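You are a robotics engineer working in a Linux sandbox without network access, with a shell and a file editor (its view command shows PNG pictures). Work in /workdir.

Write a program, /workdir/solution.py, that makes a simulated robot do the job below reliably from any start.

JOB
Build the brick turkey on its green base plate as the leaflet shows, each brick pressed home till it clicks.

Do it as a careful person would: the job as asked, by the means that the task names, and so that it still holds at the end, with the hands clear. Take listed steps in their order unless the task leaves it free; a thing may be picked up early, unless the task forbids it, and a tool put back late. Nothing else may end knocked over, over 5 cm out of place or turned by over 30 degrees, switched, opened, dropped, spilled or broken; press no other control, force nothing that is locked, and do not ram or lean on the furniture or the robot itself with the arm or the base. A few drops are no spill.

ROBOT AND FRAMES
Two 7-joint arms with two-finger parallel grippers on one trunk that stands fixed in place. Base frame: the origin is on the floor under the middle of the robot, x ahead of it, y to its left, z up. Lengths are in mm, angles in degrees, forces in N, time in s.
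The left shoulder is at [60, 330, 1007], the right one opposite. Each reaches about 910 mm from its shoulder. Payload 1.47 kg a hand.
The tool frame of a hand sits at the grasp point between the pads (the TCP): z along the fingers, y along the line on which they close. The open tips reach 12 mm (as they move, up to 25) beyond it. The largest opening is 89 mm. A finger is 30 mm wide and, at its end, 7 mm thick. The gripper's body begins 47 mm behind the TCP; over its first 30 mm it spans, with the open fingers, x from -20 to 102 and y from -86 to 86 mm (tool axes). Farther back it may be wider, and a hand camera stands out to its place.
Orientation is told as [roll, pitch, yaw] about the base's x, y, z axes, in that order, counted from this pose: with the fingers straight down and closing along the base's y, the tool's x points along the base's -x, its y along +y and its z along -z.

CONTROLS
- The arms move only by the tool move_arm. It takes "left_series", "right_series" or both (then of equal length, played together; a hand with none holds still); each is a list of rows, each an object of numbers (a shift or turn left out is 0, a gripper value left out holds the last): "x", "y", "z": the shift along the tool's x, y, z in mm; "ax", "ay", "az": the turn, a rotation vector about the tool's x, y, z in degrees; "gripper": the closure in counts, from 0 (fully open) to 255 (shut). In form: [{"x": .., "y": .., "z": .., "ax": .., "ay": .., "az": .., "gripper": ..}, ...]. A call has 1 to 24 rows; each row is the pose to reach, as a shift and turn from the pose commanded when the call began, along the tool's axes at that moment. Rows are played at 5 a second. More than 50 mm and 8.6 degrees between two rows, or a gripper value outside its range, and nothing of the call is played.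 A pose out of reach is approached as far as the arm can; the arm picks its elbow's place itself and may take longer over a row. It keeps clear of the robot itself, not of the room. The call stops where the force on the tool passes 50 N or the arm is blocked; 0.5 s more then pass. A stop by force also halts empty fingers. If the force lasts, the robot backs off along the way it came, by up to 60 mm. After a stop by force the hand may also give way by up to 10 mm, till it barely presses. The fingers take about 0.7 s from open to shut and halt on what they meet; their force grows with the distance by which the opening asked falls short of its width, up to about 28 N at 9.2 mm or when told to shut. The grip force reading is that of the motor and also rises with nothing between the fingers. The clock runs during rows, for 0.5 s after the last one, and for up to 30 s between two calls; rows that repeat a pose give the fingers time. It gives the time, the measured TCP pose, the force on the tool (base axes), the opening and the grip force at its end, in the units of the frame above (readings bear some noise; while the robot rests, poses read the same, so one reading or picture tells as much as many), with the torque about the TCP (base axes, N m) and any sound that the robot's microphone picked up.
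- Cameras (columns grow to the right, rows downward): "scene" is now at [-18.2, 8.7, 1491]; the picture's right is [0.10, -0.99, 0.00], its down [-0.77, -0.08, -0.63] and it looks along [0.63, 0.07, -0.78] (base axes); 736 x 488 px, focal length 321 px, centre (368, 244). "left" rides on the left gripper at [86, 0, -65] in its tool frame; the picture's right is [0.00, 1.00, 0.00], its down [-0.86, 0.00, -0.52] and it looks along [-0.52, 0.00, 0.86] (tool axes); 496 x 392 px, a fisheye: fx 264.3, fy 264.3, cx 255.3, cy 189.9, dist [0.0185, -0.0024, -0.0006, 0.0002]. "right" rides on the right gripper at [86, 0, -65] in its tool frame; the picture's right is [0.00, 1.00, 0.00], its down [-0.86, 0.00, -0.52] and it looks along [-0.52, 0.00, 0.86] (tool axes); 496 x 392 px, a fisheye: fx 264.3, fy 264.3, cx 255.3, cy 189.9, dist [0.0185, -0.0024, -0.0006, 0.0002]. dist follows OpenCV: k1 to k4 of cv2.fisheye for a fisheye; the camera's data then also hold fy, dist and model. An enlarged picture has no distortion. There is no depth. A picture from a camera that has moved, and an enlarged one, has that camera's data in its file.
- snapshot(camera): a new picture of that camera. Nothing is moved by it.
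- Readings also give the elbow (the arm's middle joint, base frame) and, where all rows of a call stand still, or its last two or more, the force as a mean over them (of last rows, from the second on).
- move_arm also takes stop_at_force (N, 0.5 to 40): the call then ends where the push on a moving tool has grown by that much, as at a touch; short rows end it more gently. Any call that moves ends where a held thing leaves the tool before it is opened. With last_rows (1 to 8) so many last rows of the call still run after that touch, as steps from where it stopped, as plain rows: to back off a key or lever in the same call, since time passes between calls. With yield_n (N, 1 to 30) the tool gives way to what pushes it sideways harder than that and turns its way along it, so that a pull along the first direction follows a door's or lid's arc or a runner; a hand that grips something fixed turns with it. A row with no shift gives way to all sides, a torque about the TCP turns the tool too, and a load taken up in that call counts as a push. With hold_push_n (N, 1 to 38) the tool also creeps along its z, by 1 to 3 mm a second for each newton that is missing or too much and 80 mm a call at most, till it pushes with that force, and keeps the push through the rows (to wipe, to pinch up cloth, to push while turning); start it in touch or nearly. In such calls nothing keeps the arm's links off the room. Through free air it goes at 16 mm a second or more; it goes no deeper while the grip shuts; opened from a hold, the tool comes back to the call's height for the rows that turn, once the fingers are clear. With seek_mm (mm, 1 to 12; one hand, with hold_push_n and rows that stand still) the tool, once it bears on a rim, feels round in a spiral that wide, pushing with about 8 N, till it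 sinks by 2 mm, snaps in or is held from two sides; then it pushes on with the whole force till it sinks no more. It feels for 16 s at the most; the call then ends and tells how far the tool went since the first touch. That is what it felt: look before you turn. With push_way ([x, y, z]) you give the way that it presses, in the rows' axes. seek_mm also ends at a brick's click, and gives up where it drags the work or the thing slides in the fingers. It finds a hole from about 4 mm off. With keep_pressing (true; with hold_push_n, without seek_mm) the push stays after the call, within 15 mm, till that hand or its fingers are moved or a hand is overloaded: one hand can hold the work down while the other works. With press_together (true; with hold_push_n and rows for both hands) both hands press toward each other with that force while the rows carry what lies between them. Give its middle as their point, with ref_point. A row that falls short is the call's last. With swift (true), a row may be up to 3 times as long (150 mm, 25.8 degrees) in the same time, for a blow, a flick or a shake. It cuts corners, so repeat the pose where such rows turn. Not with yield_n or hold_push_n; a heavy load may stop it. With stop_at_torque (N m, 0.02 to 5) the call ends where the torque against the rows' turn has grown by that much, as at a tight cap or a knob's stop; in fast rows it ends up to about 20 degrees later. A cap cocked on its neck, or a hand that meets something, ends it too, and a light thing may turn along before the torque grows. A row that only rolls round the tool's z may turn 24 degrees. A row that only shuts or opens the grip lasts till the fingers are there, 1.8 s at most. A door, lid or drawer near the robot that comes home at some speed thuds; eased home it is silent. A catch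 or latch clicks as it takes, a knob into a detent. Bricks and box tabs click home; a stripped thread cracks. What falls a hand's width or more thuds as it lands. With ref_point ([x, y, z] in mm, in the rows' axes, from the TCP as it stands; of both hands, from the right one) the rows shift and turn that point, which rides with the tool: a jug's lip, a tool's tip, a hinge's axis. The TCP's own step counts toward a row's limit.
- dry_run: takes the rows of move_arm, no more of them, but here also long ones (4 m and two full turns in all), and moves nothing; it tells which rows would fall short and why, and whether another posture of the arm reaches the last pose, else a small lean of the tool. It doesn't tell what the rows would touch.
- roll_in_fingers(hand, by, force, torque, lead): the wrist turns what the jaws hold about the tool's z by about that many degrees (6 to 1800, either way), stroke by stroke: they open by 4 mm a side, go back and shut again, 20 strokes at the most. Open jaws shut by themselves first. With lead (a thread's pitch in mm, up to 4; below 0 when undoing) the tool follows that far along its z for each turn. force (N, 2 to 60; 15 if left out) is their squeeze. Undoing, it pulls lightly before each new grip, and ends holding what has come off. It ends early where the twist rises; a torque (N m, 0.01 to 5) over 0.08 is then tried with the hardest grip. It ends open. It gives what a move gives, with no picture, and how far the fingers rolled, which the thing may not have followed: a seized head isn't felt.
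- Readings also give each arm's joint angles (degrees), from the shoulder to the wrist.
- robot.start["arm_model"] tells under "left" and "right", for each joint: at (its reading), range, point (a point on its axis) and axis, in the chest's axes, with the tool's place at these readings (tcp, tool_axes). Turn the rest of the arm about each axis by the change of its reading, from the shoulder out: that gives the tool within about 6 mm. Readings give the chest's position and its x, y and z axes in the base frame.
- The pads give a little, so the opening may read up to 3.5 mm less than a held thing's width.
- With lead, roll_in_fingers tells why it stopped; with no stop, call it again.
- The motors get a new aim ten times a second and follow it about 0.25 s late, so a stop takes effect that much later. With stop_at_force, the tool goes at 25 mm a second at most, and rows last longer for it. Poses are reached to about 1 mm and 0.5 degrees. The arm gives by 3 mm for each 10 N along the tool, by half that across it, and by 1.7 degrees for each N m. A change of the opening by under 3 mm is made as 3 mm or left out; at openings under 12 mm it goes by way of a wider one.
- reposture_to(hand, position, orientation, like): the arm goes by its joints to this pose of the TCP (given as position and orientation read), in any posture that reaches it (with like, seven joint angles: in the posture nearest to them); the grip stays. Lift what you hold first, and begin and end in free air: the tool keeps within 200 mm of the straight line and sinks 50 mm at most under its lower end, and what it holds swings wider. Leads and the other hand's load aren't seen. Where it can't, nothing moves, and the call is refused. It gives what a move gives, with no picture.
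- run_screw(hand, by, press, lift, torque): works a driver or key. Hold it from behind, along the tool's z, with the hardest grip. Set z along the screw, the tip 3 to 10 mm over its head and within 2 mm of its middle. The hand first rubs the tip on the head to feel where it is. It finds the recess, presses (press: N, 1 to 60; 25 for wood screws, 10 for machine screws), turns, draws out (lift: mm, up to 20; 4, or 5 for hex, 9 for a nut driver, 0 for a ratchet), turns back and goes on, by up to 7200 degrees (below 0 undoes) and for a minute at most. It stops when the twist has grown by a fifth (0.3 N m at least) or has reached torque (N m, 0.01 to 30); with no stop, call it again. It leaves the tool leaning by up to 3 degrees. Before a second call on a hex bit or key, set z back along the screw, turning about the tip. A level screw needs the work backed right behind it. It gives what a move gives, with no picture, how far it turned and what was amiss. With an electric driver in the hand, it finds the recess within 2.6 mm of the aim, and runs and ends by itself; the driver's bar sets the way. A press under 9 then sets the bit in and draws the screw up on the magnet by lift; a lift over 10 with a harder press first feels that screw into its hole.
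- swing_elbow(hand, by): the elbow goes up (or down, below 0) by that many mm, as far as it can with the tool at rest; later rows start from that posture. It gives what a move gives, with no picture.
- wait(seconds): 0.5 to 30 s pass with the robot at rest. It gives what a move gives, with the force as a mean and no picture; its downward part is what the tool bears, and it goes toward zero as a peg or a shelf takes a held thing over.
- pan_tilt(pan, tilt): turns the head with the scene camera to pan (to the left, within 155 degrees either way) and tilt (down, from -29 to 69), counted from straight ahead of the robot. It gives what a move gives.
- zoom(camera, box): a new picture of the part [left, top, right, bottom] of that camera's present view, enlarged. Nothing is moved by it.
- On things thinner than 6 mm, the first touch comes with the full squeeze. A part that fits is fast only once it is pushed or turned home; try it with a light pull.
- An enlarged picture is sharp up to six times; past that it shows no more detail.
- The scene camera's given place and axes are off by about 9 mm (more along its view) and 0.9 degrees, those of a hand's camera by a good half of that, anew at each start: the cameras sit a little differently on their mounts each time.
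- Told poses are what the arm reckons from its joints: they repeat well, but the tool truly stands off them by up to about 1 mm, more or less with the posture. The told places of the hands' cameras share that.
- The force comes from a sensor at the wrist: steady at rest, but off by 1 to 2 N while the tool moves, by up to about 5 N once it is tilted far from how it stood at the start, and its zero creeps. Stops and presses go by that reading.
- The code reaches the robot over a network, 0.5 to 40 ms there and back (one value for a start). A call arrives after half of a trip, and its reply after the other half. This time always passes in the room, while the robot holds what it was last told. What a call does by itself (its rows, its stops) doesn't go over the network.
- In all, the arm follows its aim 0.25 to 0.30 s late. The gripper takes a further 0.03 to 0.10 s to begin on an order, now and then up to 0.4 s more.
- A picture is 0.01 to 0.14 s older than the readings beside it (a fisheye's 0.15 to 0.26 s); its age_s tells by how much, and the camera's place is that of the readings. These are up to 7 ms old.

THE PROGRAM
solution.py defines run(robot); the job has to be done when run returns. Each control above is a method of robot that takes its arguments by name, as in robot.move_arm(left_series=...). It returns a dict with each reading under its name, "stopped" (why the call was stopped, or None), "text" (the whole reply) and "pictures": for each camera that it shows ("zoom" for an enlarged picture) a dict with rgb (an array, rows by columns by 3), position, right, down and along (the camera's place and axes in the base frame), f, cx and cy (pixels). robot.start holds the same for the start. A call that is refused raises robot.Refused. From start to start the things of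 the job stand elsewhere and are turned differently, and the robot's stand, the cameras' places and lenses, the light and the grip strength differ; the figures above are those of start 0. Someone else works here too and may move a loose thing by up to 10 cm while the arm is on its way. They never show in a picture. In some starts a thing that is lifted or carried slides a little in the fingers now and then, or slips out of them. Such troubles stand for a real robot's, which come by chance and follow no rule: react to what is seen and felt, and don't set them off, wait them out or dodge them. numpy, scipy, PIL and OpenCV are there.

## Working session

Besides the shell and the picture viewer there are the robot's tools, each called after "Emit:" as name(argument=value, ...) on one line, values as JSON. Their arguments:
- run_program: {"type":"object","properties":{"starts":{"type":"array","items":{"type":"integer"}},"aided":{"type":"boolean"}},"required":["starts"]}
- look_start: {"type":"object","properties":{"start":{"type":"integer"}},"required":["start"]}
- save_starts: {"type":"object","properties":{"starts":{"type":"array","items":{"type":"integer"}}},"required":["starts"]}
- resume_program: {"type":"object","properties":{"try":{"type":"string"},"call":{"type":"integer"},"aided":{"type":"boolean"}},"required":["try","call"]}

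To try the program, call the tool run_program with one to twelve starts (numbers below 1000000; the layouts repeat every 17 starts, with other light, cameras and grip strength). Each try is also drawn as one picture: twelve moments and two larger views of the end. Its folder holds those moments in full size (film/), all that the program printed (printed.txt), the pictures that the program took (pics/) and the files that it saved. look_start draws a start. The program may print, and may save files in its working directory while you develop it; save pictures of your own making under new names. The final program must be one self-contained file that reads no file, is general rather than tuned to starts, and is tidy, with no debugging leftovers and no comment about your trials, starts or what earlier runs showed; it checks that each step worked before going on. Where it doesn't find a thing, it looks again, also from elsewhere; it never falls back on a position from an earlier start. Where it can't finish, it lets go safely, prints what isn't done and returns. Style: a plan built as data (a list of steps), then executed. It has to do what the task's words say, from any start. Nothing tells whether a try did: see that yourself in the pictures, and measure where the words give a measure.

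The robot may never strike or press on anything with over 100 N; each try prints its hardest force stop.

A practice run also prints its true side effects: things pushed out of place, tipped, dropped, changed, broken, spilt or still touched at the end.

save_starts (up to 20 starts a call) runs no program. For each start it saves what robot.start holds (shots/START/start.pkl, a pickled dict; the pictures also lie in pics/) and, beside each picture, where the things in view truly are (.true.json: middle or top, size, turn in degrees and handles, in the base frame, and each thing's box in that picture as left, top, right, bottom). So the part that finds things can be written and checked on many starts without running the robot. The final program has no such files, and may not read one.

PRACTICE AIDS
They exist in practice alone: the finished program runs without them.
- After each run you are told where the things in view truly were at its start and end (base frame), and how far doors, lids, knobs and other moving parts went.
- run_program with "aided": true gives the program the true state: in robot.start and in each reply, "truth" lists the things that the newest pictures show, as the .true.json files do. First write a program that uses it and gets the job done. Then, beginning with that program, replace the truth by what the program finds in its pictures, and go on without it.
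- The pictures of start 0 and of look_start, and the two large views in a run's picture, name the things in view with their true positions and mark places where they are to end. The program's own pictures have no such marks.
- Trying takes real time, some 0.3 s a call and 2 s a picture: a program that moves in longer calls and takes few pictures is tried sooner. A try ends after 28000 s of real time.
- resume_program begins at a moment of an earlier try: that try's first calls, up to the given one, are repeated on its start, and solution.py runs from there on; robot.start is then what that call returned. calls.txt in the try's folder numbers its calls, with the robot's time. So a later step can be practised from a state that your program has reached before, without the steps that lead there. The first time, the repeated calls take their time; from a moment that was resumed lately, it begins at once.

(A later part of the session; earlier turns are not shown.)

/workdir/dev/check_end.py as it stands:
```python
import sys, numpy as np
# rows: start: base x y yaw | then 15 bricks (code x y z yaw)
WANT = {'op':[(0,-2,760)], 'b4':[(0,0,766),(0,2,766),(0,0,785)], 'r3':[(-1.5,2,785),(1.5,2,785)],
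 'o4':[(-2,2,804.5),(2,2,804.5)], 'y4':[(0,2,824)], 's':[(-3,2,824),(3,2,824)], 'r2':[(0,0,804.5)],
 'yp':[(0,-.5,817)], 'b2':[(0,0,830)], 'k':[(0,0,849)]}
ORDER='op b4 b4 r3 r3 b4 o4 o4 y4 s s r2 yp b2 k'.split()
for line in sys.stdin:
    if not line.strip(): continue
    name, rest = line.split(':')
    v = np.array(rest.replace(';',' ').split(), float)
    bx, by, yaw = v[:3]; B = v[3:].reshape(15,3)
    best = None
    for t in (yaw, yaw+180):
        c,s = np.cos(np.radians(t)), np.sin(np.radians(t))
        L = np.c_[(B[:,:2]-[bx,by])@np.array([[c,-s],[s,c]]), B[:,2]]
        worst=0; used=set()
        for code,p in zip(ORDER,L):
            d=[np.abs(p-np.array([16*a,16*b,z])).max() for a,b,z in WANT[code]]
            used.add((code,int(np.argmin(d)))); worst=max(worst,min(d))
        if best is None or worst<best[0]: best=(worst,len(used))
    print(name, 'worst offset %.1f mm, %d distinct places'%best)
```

```bash
cd /workdir && python dev/check_end.py <<'EOF'
145: 597 1 -129; 622 -19 760; 597 1 766; 597 1 785; 587 40 785; 557 3 785; 572 21 766; 552 -4 804; 593 46 805; 572 21 824; 542 -16 824; 603 58 824; 597 1 805; 603 -4 817; 597 1 830; 598 1 849
146: 554 -27 89; 586 -28 760; 554 -27 766; 554 -27 785; 523 -3 785; 522 -51 785; 522 -27 766; 522 -59 805; 523 5 805; 522 -27 824; 522 -75 824; 523 21 824; 554 -27 805; 563 -27 817; 555 -27 830; 555 -27 849
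147: 541 78 133; 564 99 760; 541 78 766; 541 78 785; 501 74 785; 533 38 785; 517 56 766; 539 32 805; 495 79 804; 517 56 824; 485 91 824; 550 21 824; 541 78 805; 547 83 817; 541 78 830; 541 78 849
148: 580 -27 -131; 604 -48 760; 580 -27 785; 580 -27 766; 540 -24 785; 572 12 785; 556 -6 766; 577 18 804; 535 -30 805; 556 -6 824; 525 -42 824; 588 30 824; 580 -27 804; 586 -33 817; 580 -27 830; 580 -27 849
149: 575 -51 57; 602 -69 760; 548 -34 766; 575 -51 785; 535 -54 785; 561 -14 785; 575 -51 766; 531 -61 805; 566 -7 804; 548 -34 824; 575 6 824; 522 -74 824; 575 -51 804; 582 -56 817; 575 -51 830; 576 -51 849
150: 548 77 -99; 580 72 760; 517 82 766; 548 77 785; 513 58 785; 521 106 785; 548 77 766; 512 50 804; 522 113 804; 517 82 824; 525 129 824; 509 35 824; 548 77 805; 556 76 817; 549 77 830; 549 77 849
151: 619 12 -10; 624 43 760; 619 12 766; 619 12 785; 590 -16 785; 637 -24 785; 613 -20 766; 645 -25 805; 582 -14 804; 613 -20 824; 661 -28 824; 566 -12 824; 619 12 805; 620 20 817; 619 12 830; 619 12 849
152: 561 64 -19; 571 94 760; 561 64 766; 561 64 785; 527 42 785; 573 26 785; 550 34 766; 580 23 805; 520 44 804; 550 34 824; 505 50 824; 595 18 824; 561 64 805; 563 72 817; 561 64 830; 561 64 849
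153: 588 18 -64; 616 32 760; 588 18 785; 559 4 766; 569 -17 785; 548 26 785; 588 18 766; 573 -25 805; 545 33 804; 559 4 824; 538 47 824; 580 -39 824; 588 18 804; 595 21 817; 588 18 830; 588 18 849
154: 589 12 107; 620 22 760; 589 12 766; 558 3 766; 565 -20 785; 551 26 785; 589 12 785; 568 -28 805; 549 34 804; 559 3 824; 572 -43 824; 544 49 824; 589 12 805; 597 15 817; 589 12 830; 590 12 849
155: 577 -22 149; 593 5 760; 577 -22 766; 577 -22 785; 540 -37 785; 581 -62 785; 560 -49 766; 588 -66 805; 533 -33 805; 560 -49 824; 601 -74 824; 519 -25 824; 577 -22 805; 581 -15 817; 577 -22 830; 577 -22 849
156: 591 -24 -133; 615 -46 760; 568 -2 766; 591 -24 785; 584 16 785; 551 -19 785; 591 -24 766; 546 -25 804; 590 22 804; 568 -2 824; 535 -37 824; 600 33 824; 591 -24 805; 597 -29 817; 591 -24 830; 592 -24 849
EOF
cmp solution.py runs/046_start155/solution.py && echo same file; ls runs/046_start155/film; ls runs/046_start155/pics | tail -5
```

```text
145 worst offset 0.8 mm, 15 distinct places
146 worst offset 1.0 mm, 15 distinct places
147 worst offset 1.1 mm, 15 distinct places
148 worst offset 0.6 mm, 15 distinct places
149 worst offset 1.0 mm, 15 distinct places
150 worst offset 1.1 mm, 15 distinct places
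151 worst offset 0.8 mm, 15 distinct places
152 worst offset 1.0 mm, 15 distinct places
153 worst offset 0.9 mm, 15 distinct places
154 worst offset 1.0 mm, 15 distinct places
155 worst offset 0.7 mm, 15 distinct places
156 worst offset 1.0 mm, 15 distinct places
same file
00_0s.png
01_28s.png
02_59s.png
03_84s.png
04_119s.png
05_148s.png
06_198s.png
07_248s.png
08_313s.png
09_394s.png
10_516s.png
11_615s.png
435_zoom.png
444_zoom.json
444_zoom.png
450_zoom.json
450_zoom.png
```

View /workdir/runs/046_start155/film.png

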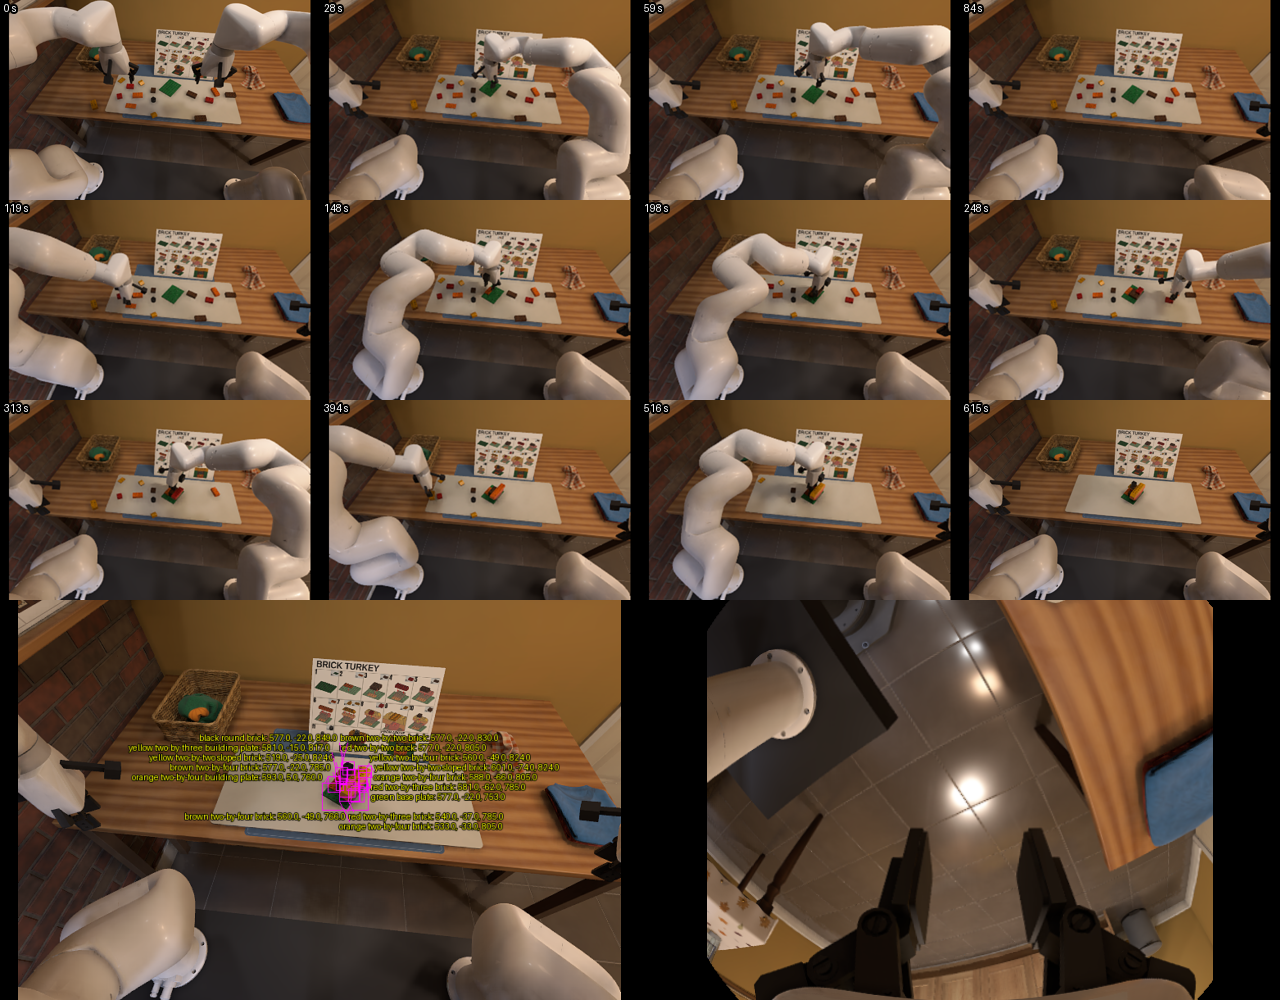

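```bash
cd /workdir && sed -n 1165,1480p solution.py
```

```text
HAND_CAMERA_SPREAD = (6, 6, 10, 0.6, 0.6, 0.6)
SCENE_CAMERA_SPREAD = (9, 9, 20, 1, 1, 1)


def box_round(centre, reach):
    return np.asarray(centre) + np.array(list(product(*[(-r, r) for r in reach])))


class Builder:
    def __init__(self, robot):
        self.robot, self.bench = robot, Bench()
        self.arms = [Arm(robot, side, self.bench) for side in ("left", "right")]
        self.scene_correction = None
        self.todo, self.done, self.setbacks = [], [], 0
        self.random = np.random.default_rng(0)

    # ------------------------------------------------------------ looking

    def scene_view(self, centre, reach):
        lens = self.robot.start["pictures"]["scene"]
        correction = np.eye(4) if self.scene_correction is None else self.scene_correction
        points = centre + np.array([(reach[0], 0, 0), (-reach[0], 0, 0), (0, reach[1], 0), (0, -reach[1], 0)])
        return View(zoom(self.robot, "scene", lens, camera_frame(lens) @ correction, points), correction)

    def survey(self, wanted):
        """Finds the mat, the model and the wanted bricks, with the arms out of the way.
        Gives the model's sighting."""
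        bench = self.bench
        for arm in sorted(self.arms, key=lambda arm: -arm.read("position")[2]):
            arm.park()
        near = bench.find_mat(self.scene_view((600, 0, bench.level), (400, 800)))
        sighting = bench.find_model(self.scene_view(near, (150, 150)), near)
        if self.scene_correction is None:
            bench.level = bench.base[2, 3]
        middle = np.r_[bench.mat.mean(axis=0), bench.level]
        centres = [middle + [20, y, 8] for y in (-360, 0, 360)]
        bench.find_loose([Chart(self.scene_view(c, (240, 260)), c, (260, 260)) for c in centres], wanted)
        return sighting

    def missing(self):
        return Counter(step.kind for step in self.todo) - Counter(brick.kind for brick in self.bench.loose)

    def search(self):
        """Looks for missing bricks with the hands' cameras: where the survey left hints, from all
        sides of the model, then all over the mat. Failing that, it takes the doubtful ones.
        After several setbacks, it doubts what the survey has seen of the step's brick, too."""
        bench = self.bench
        if self.setbacks > 2:
            bench.doubtful += [brick for brick in bench.loose if brick.kind is self.todo[0].kind]
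            bench.loose = [brick for brick in bench.loose if brick not in bench.doubtful]
        stations = [(place, 0) for place in bench.hints]
        stations += [(bench.base[:2, 3], twist) for twist in (0, 120, -120)]
        stations += [(place, 0) for place in sorted(bench.places(-60, 170), key=lambda place: place[1])]
        for place, twist in stations:
            if not self.missing():
                break
            arm = min(self.arms, key=lambda arm: arm.radius(place))
            self.engage(arm)
            radius, azimuth = arm.polar(pose((*place, 0)))[:2]
            for reach in np.arange(radius, 300, -10):
                hand = arm.from_polar((reach, azimuth, bench.level + 200, twist, 0, 0, 0))
                if arm.reaches(hand) and bench.room_to_clutter(hand) > 20:
                    arm.travel(hand, MAX_OPENING)
                    view = arm.look(box_round((*place, bench.level), (120, 120, 0)))
                    bench.find_stray(view, place, self.missing(), arm.blinds())
                    break
        for brick in bench.doubtful:
            if self.missing()[brick.kind] and not bench.collides(brick):
                bench.loose.append(brick)
        if self.missing():
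            bench.mirages.clear()

    def engage(self, arm):
        """Makes this the arm at work."""
        for other in self.arms:
            if other is not arm:
                other.park()
        if not arm.calibrated:
            self.calibrate_hand(arm)

    def calibrate_scene(self):
        """Finds how the head's camera sits, from where a hand finds the base plate, which has to
        stay put meanwhile."""
        bench = self.bench
        before = self.survey([])
        self.calibrate_hand(min(self.arms, key=lambda arm: arm.radius(bench.base[:3, 3])))
        known = bench.base
        after = self.survey([])
        if norm((after.frame - before.frame)[:2, 3]) > 5:
            for arm in self.arms:
                arm.calibrated = False
            raise Setback("the base plate was moved")
        if abs(wrapped(yaw_of(known) - yaw_of(after.frame))) > 90:
            known = known @ pose(yaw=180)
        self.scene_correction = calibrate([after], known, [0.1] * 6, SCENE_CAMERA_SPREAD)[0]
        bench.level = known[2, 3]

    def calibrate_hand(self, arm):
        """Finds how the hand's camera sits, from three views of the model. The first hand also feels
        how high the model stands."""
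        bench, sightings, first = self.bench, [], self.scene_correction is None

        def go(inward, sideways, twist, height):
            radius, azimuth = arm.polar(bench.base)[:2]
            arm.travel(arm.from_polar((min(radius, 710) - inward, azimuth + np.degrees(sideways / radius),
                                       bench.top + height, twist, 0, 0, 0)), MAX_OPENING)

        stations = ((30, -30, -90), (50, 0, 0), (30, 30, 90))[::arm.sign]
        if first:
            go(*stations[0], 160)
            self.find_level(arm)
        for station in stations:
            go(*station, 95)
            sightings.append(self.sight_model(arm, 30, (10, 10, 10, 2, 2, 5)))
            bench.base = sightings[-1].frame
        bench.base = pose(np.mean([s.frame[:3, 3] for s in sightings], axis=0), yaw_of(bench.base))
        if first:
            bench.level = bench.base[2, 3] + self.touch_model(arm, PITCH / 2)
            arm.move(raised(arm.hand, 50))
        correction, base, misfit = calibrate(sightings, levelled(bench.base, bench.level),
                                             (20, 20, 0.01, 0.01, 0.01, 10), HAND_CAMERA_SPREAD)
        if misfit > 4:
            raise Setback("the views of the base plate disagree")
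        arm.correction, arm.calibrated, bench.base = correction, True, base

    def find_level(self, arm):
        """Finds the plate at any height near that which the head's camera gave."""
        bench = self.bench
        view = arm.look(box_round(bench.base[:3, 3], (110, 110, 0)))
        sightings = [spot(view, bench.built, turned(raised(bench.base, height), (0, -4, 4)), 60,
                          (10, 10, 15, 2, 2, 5), arm.blinds()) for height in range(-60, 61, 20)]
        best = max(filter(None, sightings), key=lambda sighting: sighting.support, default=None)
        if best is None:
            raise Setback("the base plate isn't where it was")
        bench.base, bench.level = best.frame, best.frame[2, 3]

    def sight_model(self, arm, radius, spread, view=None, blinds=()):
        bench = self.bench
        view = view or arm.look(box_round(bench.base[:3, 3], (75, 75, 0)))
        guesses = turned(bench.base, (0, -4, 4) if radius > 10 else (0,))
        sighting = spot(view, bench.built, guesses, radius, spread, arm.blinds() + list(blinds))
        if sighting is None:
            raise Setback("the model isn't where it was")
        return sighting

    def locate_model(self, arm, radius, view=None, blinds=()):
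        bench = self.bench
        sighting = self.sight_model(arm, radius, (5, 5, 1, 0.5, 0.5, 5), view, blinds)
        bench.base = sighting.steadied(levelled(bench.base, bench.level), np.inf)

    def touch_model(self, arm, aside=0.0):
        """Sets the shut fingertips amid the studs in the middle of the model, in front of its tail, or half
        a pitch aside, right on one. Gives how much higher than expected they met it."""
        bench = self.bench
        height = max(place[2, 3] + kind.height for kind, place in bench.built if place[1, 3] < PITCH)
        hand = bench.base @ pose((aside, aside, height + STUD_H + tip_length(0)), *FRONT)
        if len(bench.built) > 1:
            hand = hand @ pose((-PITCH / 2, 0, 0))
        else:
            radius, azimuth, height = arm.polar(hand)[:3]
            twist = np.clip(arm.polar(arm.hand)[3], -90, 90)
            hand = arm.from_polar((min(radius, 712), azimuth, height, twist, 0, 0, 0))
        arm.travel(raised(hand, 30), 0)
        if not arm.feel(raised(hand, -25), force=3, step=3):
            raise Setback("the fingers didn't meet the model")
        return arm.hand[2, 3] - hand[2, 3]

    # ------------------------------------------------------------ choosing grips

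    def pick_cost(self, arm, brick, frame, grip):
        """What it costs this arm to take the brick so, and the opening to come with; None if it can't.
        After setbacks the cost is partly chance, so that other ways get tried."""
        bench, hand = self.bench, frame @ grip.frame
        if tilt_of(hand) > 35 or not (arm.reaches(hand) and arm.reaches(raised(hand, LOOK_HEIGHT))):
            return None
        opening = min(grip.width + 12, MAX_OPENING)
        if bench.leeway(hand, opening, brick) < 3.5:
            opening = min(grip.width + 7, MAX_OPENING)
            if bench.leeway(hand, opening, brick) < 2:
                return None
        twist = arm.polar(hand)[3]
        cost = abs(twist - arm.polar(arm.hand)[3]) + 8 * max(0, abs(twist) - 130) + 200 * arm.parked
        cost += 5 * max(0, 25 - arm.slack(hand)) + 20 * max(0, 20 - bench.room_to_clutter(hand, opening))
        cost += 50 * max(0, 8 - bench.room(hand, grip.width + 12, brick))
        return cost + self.random.uniform(0, 300 * max(0, self.setbacks - 1)), opening

    def ways(self, step, bricks):
        """The ways to take one of the bricks straight to its place, best first. The arm has to get there
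        with reach to spare, since it may have to lean; after several setbacks, less will do."""
        ways, spare = [], SPARE_REACH if self.setbacks < 4 else SPARE_REACH / 4
        for arm, grip in product(self.arms, grips_for(step)):
            goal = self.bench.base @ step.place @ grip.frame
            if not arm.reaches(raised(goal, 30), spare):
                continue
            for brick in bricks:
                for frame in symmetries(brick):
                    if pick := self.pick_cost(arm, brick, frame, grip):
                        turn = abs(arm.polar(goal)[3] - arm.polar(frame @ grip.frame)[3])
                        stretch = 10 * max(0, 35 - arm.slack(goal)) + 8 * max(0, abs(arm.polar(goal)[3]) - 130)
                        ways.append(Way(pick[0] + turn + stretch, arm, brick, frame, grip, pick[1]))
        return sorted(ways, key=lambda way: way.cost)

    def usable(self, brick, frame, step):
        """Whether the step could be done with the brick if it lay in this pose."""
        brick.frame, actual = frame, brick.frame
        ways = self.ways(step, [brick])
        brick.frame = actual
        return bool(ways)

    def ways_to_move(self, brick):
        """The best way to take the brick for each arm and each direction of the fingers, best first."""
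        best = {}
        for (grip, cost), arm in product(sorted(grips_to_move(brick), key=lambda pair: pair[1]), self.arms):
            key = (arm, *grip.frame[:3, 1].round())
            limit = best[key].cost if key in best else np.inf
            if cost < limit and (pick := self.pick_cost(arm, brick, brick.frame, grip)) and cost + pick[0] < limit:
                best[key] = Way(cost + pick[0], arm, brick, brick.frame, grip, pick[1])
        return sorted(best.values(), key=lambda way: way.cost)

    # ------------------------------------------------------------ taking and moving bricks

    def look_closely(self, way):
        """Goes over the brick, and gives its pose as the hand's camera sees it; None if it lies
        quite otherwise than was thought."""
        bench, arm, brick, frame = self.bench, way.arm, way.brick, way.frame
        for _ in range(3):
            arm.travel(raised(frame @ way.grip.frame, LOOK_HEIGHT), way.opening)
            view = arm.look(box_round(brick.centre, (brick.kind.radius + 22,) * 2 + (12,)))
            guesses = turned(frame, (0, -8, 8)) + ([levelled(frame, frame[2, 3])] if tilt_of(frame) < 35 else [])
            blinds = arm.blinds() + bench.model_blinds()
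            sighting = spot(view, [(brick.kind, np.eye(4))], guesses, 20, (8, 8, 4, 6, 6, 10), blinds)
            if (sighting is None or sighting.support < CLEARLY_SEEN) and bench.reconsider(view, brick, blinds):
                return None
            if sighting is None:
                bench.dismiss(brick)
                raise Setback(f"the {brick.kind.name} isn't where it was")
            change = difference(sighting.frame, frame)
            frame = brick.frame = sighting.frame
            if norm(change[:3]) < 12 and norm(change[3:]) < 10:
                break
        brick.frame = sighting.steadied(levelled(frame, bench.level), 3, 2)
        return brick.frame

    def pick(self, way):
        """Takes the brick, unless a close look shows that this way won't do; returns whether it did.
        Where the fingertips have to be low, they first feel for what the brick lies on."""
        arm, brick, grip = way.arm, way.brick, way.grip
        self.engage(arm)
        if (frame := self.look_closely(way)) is None:
            return False
        hand = frame @ grip.frame
        if self.bench.leeway(hand, way.opening, brick) < 0.5 or arm.slack(hand) < 0:
            return False
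        tips = min(apply(hand, solid.corners)[:, 2].min() for solid in hand_solids(round(way.opening)))
        gap = min(tips - brick.bottom, self.bench.room_below(hand, way.opening))
        low = gap < 4
        arm.move(hand @ pose((0, 0, 25)))
        if arm.feel(hand @ pose((0, 0, -(gap + TOUCH_DEPTH) * low)), force=3 if low else 5, step=3 if low else 5):
            rise = arm.hand[2, 3] + max(gap, 1) * low - hand[2, 3]
            if rise > 3:
                raise Setback(f"the fingers met something beside the {brick.kind.name}")
            hand, frame = raised(hand, rise), raised(frame, rise * low)
        arm.settle(hand, (0.8, 0.6 if low else 2))
        if arm.grip(0) > grip.width + 3.5:
            arm.grip(way.opening)
            arm.move(raised(arm.hand, 1.5))
            arm.grip(0)
        if abs(arm.read("width") - grip.width) > 3.5:
            arm.grip(max(way.opening, arm.read("width") + 6))
            raise Setback(f"the fingers didn't close on the {brick.kind.name}")
        self.bench.loose.remove(brick)
        arm.held = Brick(brick.kind, inv(arm.hand) @ frame)
        if self.bench.on_model(brick) and brick.bottom > self.bench.level + 3:
            self.lift_off(arm)
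        return True

    def lift_off(self, arm):
        """Lifts the held brick a little off the model. If the model comes along, the brick is on its
        studs: then it sets both back, and presses the brick home if that is its place."""
        bench, step, start = self.bench, self.todo[0], arm.hand
        arm.move(raised(start, TEST_LIFT))
        view, brick = arm.look(box_round(bench.base[:3, 3], (75, 75, 0))), arm.carried(arm.hand)
        sighting = spot(view, bench.built, [bench.base, raised(bench.base, TEST_LIFT)], 4, (3, 3, 5, 3, 3, 3),
                        arm.blinds() + [(brick.kind, brick.frame)])
        if sighting is None or sighting.frame[2, 3] < bench.level + TEST_LIFT / 3:
            return
        arm.feel(raised(start, -3), force=3, step=3)
        if self.in_place(step, arm.carried(start)):
            arm.press(step.force)
        arm.let_go(8).frame = raised(brick.frame, -TEST_LIFT)
        raise Setback(f"the {brick.kind.name} holds on to the model")

    def free_places(self, arm, brick, keep_clear=()):
        """Places on the mat where the brick has room all round, the best first."""
        bench = self.bench
        places = bench.places(45, 24)
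        gaps = cdist(places, [bench.base[:2, 3], *keep_clear]).min(axis=1) - BASE.radius - 10
        for other in set(bench.loose) - {brick}:
            gaps = np.minimum(gaps, norm(places - other.centre[:2], axis=1) - other.kind.radius)
        gaps -= brick.kind.radius
        cost = norm(places - brick.centre[:2], axis=1) + 8 * (40 - gaps).clip(0)
        cost += 3 * (arm.radius(places) - 620).clip(0)
        return [places[i] for i in np.argsort(cost) if gaps[i] > min(5, gaps.max() - 1)]

    def relocate(self, brick, step=None, keep_clear=()):
        """Carries a brick to a free place; given a step, to one from which that step can be done.
        One that lies on its side or its top is set down on an edge, so that it tips over.
        Returns False if there is no way to."""
        bench = self.bench
        for way in self.ways_to_move(brick):
            arm, tipping = way.arm, norm(way.grip.tilt) > 5
            yaw = yaw_of(brick.frame @ way.grip.frame) - yaw_of(pose(tilt=way.grip.tilt) @ way.grip.frame)
            turns = TURNS[::-1] if falls_back(brick.kind, way.grip.tilt) else TURNS
            for place, turn in product(self.free_places(arm, brick, keep_clear), turns):
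                frame = resting(brick.kind, np.r_[place, bench.level], yaw + turn, way.grip.tilt)
                hand = frame @ way.grip.frame
```

```bash
cd /workdir && sed -n 1480,1770p solution.py
```

```text
                hand = frame @ way.grip.frame
                if (arm.reaches(raised(hand, LOOK_HEIGHT)) and bench.room(hand, way.opening, brick) > 6
                        and bench.room_to_clutter(hand) > 20
                        and (tipping or not step or self.usable(brick, frame, step))):
                    if self.pick(way):
                        self.set_down(arm, frame)
                        if tipping:
                            self.get_bearings()
                    return True
        return False

    def set_down(self, arm, frame):
        """Puts the held brick on the mat in this pose."""
        hand = frame @ inv(arm.held.frame)
        arm.travel(raised(hand, 36))
        arm.feel(raised(hand, -6), force=3, step=3)
        arm.let_go(10)
        arm.move(raised(arm.hand, LOOK_HEIGHT))

    # ------------------------------------------------------------ moving the model

    def strain(self, sites, arms, place, bricks):
        """By how much the model at these sites would be too near the leaflet or those bricks, or that place
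        on it too far from one of the arms, to build at ease."""
        offset = (self.bench.base @ place - self.bench.base)[:2, 3]
        things = np.concatenate([self.bench.clutter] + [brick.corners for brick in bricks])
        gaps = cdist(sites, things[:, :2]).min(axis=1, initial=np.inf)
        radii = np.max([arm.radius(sites + offset) for arm in arms], axis=0)
        return np.maximum(radii - EASY_RADIUS, EASY_GAP - gaps).clip(0)

    def slide_model(self, arms, place=np.eye(4), least_gain=18, away_from=()):
        """Slides the model over the mat to where these arms work at ease at that place on it, clearing
        its way first. Returns False if too little would be gained."""
        bench = self.bench
        here, sites = bench.base[:2, 3], bench.places(70, 12)
        strains = self.strain(sites, arms, place, away_from)
        if self.strain(here[None], arms, place, away_from)[0] < strains.min() + least_gain:
            return False
        sites = sites[strains < strains.min() + 5]

        def in_the_way(site):
            corners = apply(bench.base, BASE.body.corners)
            swept = Solid(np.r_[corners - 30 * UP, corners + np.r_[site - here, 60], corners + 60 * UP,
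                                corners + np.r_[site - here, -30]])
            return [b for b in bench.loose if swept.distance(apply(b.frame, b.kind.surface)).min() < 15]

        site = min(sites, key=lambda site: norm(site - here) + 100 * len(in_the_way(site)))
        for _ in range(len(bench.loose)):
            if not any(self.relocate(brick, keep_clear=np.linspace(here, site, 5)) for brick in in_the_way(site)):
                break
        arm = min(self.arms, key=lambda arm: arm.radius([here, site]).max())
        self.engage(arm)
        if abs(self.touch_model(arm)) > STUD_H + 2.5:
            raise Setback("the fingers didn't meet the model")
        start = arm.hand
        arm.play([start] * 4 + line(start, pose((*(site - here), 0)) @ start, 6), hold_push_n=8)
        bench.base = pose((*(arm.hand - start)[:2, 3], 0)) @ bench.base
        arm.move(raised(arm.hand, 60), MAX_OPENING)
        self.locate_model(arm, 30)
        bench.place_model(bench.base)
        return True

    # ------------------------------------------------------------ attaching a brick

    def measure(self, arm, step, guesses, radius):
        """Finds the step's brick and the model in one picture. Gives the brick's sighting, or None."""
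        bench, kind = self.bench, step.kind
        around = box_round((bench.base @ step.place)[:3, 3], (55, 55, 0))
        view = arm.look(np.r_[around, apply(guesses[0], kind.hull)])
        brick = spot(view, [(kind, np.eye(4))], guesses, 8, (3, 3, 3, 3, 3, 3), arm.blinds())
        needed = FAIRLY_SEEN if arm.held and self.setbacks < 3 else BARELY_SEEN
        if brick is None or max(brick.support, brick.body_support) < needed:
            return None
        self.locate_model(arm, radius, view, [(kind, brick.frame)])
        return brick

    def measure_held(self, arm, step):
        """Measures the model and the held brick, which may have slid or turned between the pads."""
        slides = [pose((0, 0, z), tilt=(0, turn, 0)) for z in (0, -3, 3, -7) for turn in (0, -7, 7, -15, 15)]
        middle = pose(arm.held.centre)
        guesses = [arm.hand @ middle @ slide @ inv(middle) @ arm.held.frame for slide in slides]
        if (sighting := self.measure(arm, step, guesses, 24)) is None:
            raise Setback(f"the {step.kind.name} isn't seen between the fingers")
        arm.held.frame = inv(arm.hand) @ sighting.steadied(arm.hand @ arm.held.frame, 2)

    def misplacement(self, step, frame):
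        """How far a brick in this pose is from its place: (sideways, upward)."""
        offset = (inv(self.bench.base @ step.place) @ frame)[:3, 3]
        return norm(offset[:2]), offset[2]

    def over(self, arm, step, height, aside):
        """The hand's pose that has the held brick this high over its place."""
        offset = pose((*(aside * np.array(step.away)), height))
        return self.bench.base @ offset @ step.place @ inv(arm.held.frame)

    def line_up(self, arm, step):
        """Brings the held brick down beside its neighbours, and sets it on its studs. Where it is
        in line with them, it comes to rest a mm below their tops."""
        bench = self.bench
        clear = max(bench.top - (bench.base @ step.place)[2, 3], STUD_H) + 14
        arm.travel(self.over(arm, step, clear, ASIDE))
        for _ in range(3):
            self.measure_held(arm, step)
            change = difference(self.over(arm, step, clear, ASIDE), arm.hand)
            if norm(change[:3]) < 5 and norm(change[3:]) < 3:
                break
            arm.move(self.over(arm, step, clear, ASIDE))
        arm.follow(line(arm.aim, self.over(arm, step, clear - 4, ASIDE)))
        if arm.feel(self.over(arm, step, HOVER, ASIDE), step=5):
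            raise Setback(f"the {step.kind.name} met something on its way down")
        hover = pose(DRIFT * arm.inward) @ self.over(arm, step, HOVER, 0.1)
        for tries_left in (3, 2, 1, 0):
            arm.settle(hover, (0.35, 2), arm.held.frame[:3, 3])
            if not arm.feel(raised(arm.hand, -10), force=2.5, step=1.5):
                raise Setback(f"there is nothing under the {step.kind.name}")
            sideways, upward = self.misplacement(step, arm.hand @ arm.held.frame)
            if sideways < (0.85 if upward < STUD_H - 0.7 else 0.55) or not tries_left:
                return
            arm.follow([raised(hover, 4), hover])

    def attach(self, arm, step):
        """Presses the held brick onto its place and lets go. The fingers may slide down it meanwhile,
        so the hand's pose doesn't tell where it ends."""
        self.line_up(arm, step)
        arm.press(step.force)
        arm.let_go(8).frame = self.bench.base @ step.place
        arm.move(raised(arm.hand, 40))

    # ------------------------------------------------------------ pressing bricks home

    def in_place(self, step, brick):
        """Whether this is the step's brick, and seems to sit in its place."""
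        changes = [difference(frame, self.bench.base @ step.place) for frame in symmetries(brick)]
        return brick.kind is step.kind and any(norm(c[:3]) < 9 and norm(c[3:]) < 12 for c in changes)

    def drive_home(self, step, brick):
        """Until the brick has clicked, looks how it sits and presses it with the fingertips: in the middle,
        then on either side, in case it is cocked. Returns False if it is off its studs and has to be
        taken again; one that is on them would lift the model."""
        bench = self.bench
        for aside in (*PRESS_OFFSETS, 0, None):
            if bench.home > len(self.done):
                break
            if (presser := self.presser(step, brick)) is None:
                raise Setback(f"no hand can press the {step.kind.name}")
            arm, turn = presser
            arm.travel(raised(self.over_top(step, turn, 0), 20), LOOK_OPENING)
            seat = bench.base @ step.place
            if (sighting := self.measure(arm, step, [seat, raised(seat, STUD_H)], 8)) is None:
                bench.loose.remove(brick)
                raise Setback(f"the {step.kind.name} isn't where it was put")
            brick.frame = sighting.frame
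            sideways, upward = self.misplacement(step, brick.frame)
            if upward > 2 and (sideways > 1 or aside is None):
                return False
            if aside is not None:
                self.press_top(arm, self.over_top(step, turn, aside), step.force)
        return True

    def over_top(self, step, turn, aside):
        """The hand's pose that has the shut fingertips just over the step's brick. A slope is pressed
        on its ridge, with their edge, since a press on its studs leaves it cocked."""
        height = step.kind.height + 2 * STUD_H + 4 + tip_length(0)
        if step.kind.form == "slope":
            middle = apply(step.place, (FINGER_WIDTH / 2 - 1.7, 0, height))
        else:
            middle = step.place[:3, 3] + (*step.hand_shift, height)
        return pose(apply(self.bench.base, middle), yaw_of(self.bench.base) + turn) @ pose((0, aside, 0))

    def presser(self, step, brick=None):
        """Engages an arm that can press on the step's brick, and gives it with its hand's turn over the
        plate; None if the brick's top is covered or out of reach."""
        def effort(option):
            arm, turn = option
            tips = self.over_top(step, turn, 0)
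            return arm.slack(tips) < SPARE_REACH, arm.parked, abs(wrapped(yaw_of(tips) - yaw_of(arm.hand)))

        for arm, turn in sorted(product(self.arms, step.hand_turns), key=effort):
            tips = self.over_top(step, turn, 0)
            if arm.reaches(tips) and self.bench.room(raised(tips, -5), 0, brick) > 0:
                self.engage(arm)
                return arm, turn
        return None

    @staticmethod
    def press_top(arm, tips, force):
        """Presses with the shut fingertips on what lies just under that pose."""
        arm.travel(raised(tips, 20))
        arm.grip(0)
        arm.move(tips)
        arm.settle(tips, (0.7, 2))
        arm.feel(raised(tips, -18), force=3, step=2)
        arm.press(force)
        arm.move(raised(tips, 20))

    def firm_up(self):
        """While a built brick hasn't clicked, or has popped loose, presses all over the model."""
        for aside, step in product(PRESS_OFFSETS, reversed(self.done)):
            if self.bench.home < len(self.done) and (presser := self.presser(step)):
                arm, turn = presser
                self.press_top(arm, self.over_top(step, turn, aside), step.force)

    # ------------------------------------------------------------ the whole job

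    def make_way(self, step, bricks):
        """Moves one of the bricks, the model or a neighbour of the bricks, so that one of them can be
        taken to its place."""
        def distance(other):
            return min(norm(other.centre - brick.centre) for brick in bricks)

        places = [brick.centre[:2] for brick in bricks]
        nearest = min(self.arms, key=lambda arm: arm.radius(places).min())
        neighbours = sorted((b for b in self.bench.loose if 0 < distance(b) < 110), key=distance)
        on_mat = [brick for brick in bricks if brick.bottom < self.bench.level + 4]
        if not (any(self.relocate(b, step) for b in bricks) or self.slide_model([nearest], step.place, 45)
                or any(self.relocate(b, keep_clear=places) for b in neighbours)
                or self.slide_model(self.arms, away_from=on_mat)):
            for brick in bricks:
                self.bench.dismiss(brick)
            raise Setback(f"no {step.kind.name} can be taken")

    def do(self, step):
        """Puts the step's brick on the model, after clearing away what is in the way."""
        bench = self.bench
        for _ in range(12):
            for brick in bench.loose:
                if self.in_place(step, brick) and self.drive_home(step, brick):
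                    bench.loose.remove(brick)
                    bench.built.append((step.kind, step.place))
                    return
            if not self.done:
                self.slide_model(self.arms)
            if any(self.relocate(b) for b in bench.loose if b.kind is not step.kind and bench.on_model(b)):
                continue
            bricks = [brick for brick in bench.loose if brick.kind is step.kind]
            bricks = [brick for brick in bricks if bench.on_model(brick)] or bricks
            if not bricks:
                raise Setback(f"no {step.kind.name} is in view")
            if not (ways := self.ways(step, bricks)):
                self.make_way(step, bricks)
            elif self.pick(ways[0]):
                self.attach(ways[0].arm, step)
        raise Setback(f"the {step.kind.name} doesn't go on")

    def empty_hands(self):
        """Lifts the hands clear, and puts down what they still hold."""
        for arm in self.arms:
            if arm.parked:
                continue
            arm.play(line(arm.hand, arm.lifted(arm.hand)))
            if arm.held and arm.read("width") > 5:
                place = self.free_places(arm, arm.carried(arm.hand))[0]
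                hand = arm.from_polar((*arm.polar(pose((*place, 0)))[:3], 90, 0, 0, 0))
                self.set_down(arm, pose((*place, self.bench.level), yaw_of(hand @ arm.held.frame)))
            arm.held = None

    def get_bearings(self):
        self.empty_hands()
        if self.scene_correction is None:
            self.calibrate_scene()
        self.survey([step.kind for step in self.todo])
        self.search()

    def build(self, plan):
        """Does the steps in their order. After a trouble, which includes a picture or a reading that
        makes no sense, it looks at everything anew and tries the step again."""
        troubles = (Setback, self.robot.Refused, ValueError, IndexError, cv2.error)
        self.todo = list(plan)
        while self.todo and self.setbacks < ATTEMPTS:
            step = self.todo[0]
            try:
                if self.setbacks or self.scene_correction is None:
                    self.get_bearings()
                self.do(step)
                self.done.append(self.todo.pop(0))
                self.setbacks = 0
                self.firm_up()
            except troubles as trouble:
                print(f"{step}: {trouble}")
                self.setbacks += 1
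        for action in (self.empty_hands, *(arm.park for arm in self.arms)):
            with suppress(*troubles):
                action()
        left = [str(step) for step in self.todo]
        if (loose := len(self.done) - self.bench.home) > 0:
            left.append(f"pressing {loose} of the bricks home")
        print("Not done: " + ", ".join(left) if left else "The turkey is built.")


def run(robot):
    Builder(robot).build(PLAN)
```

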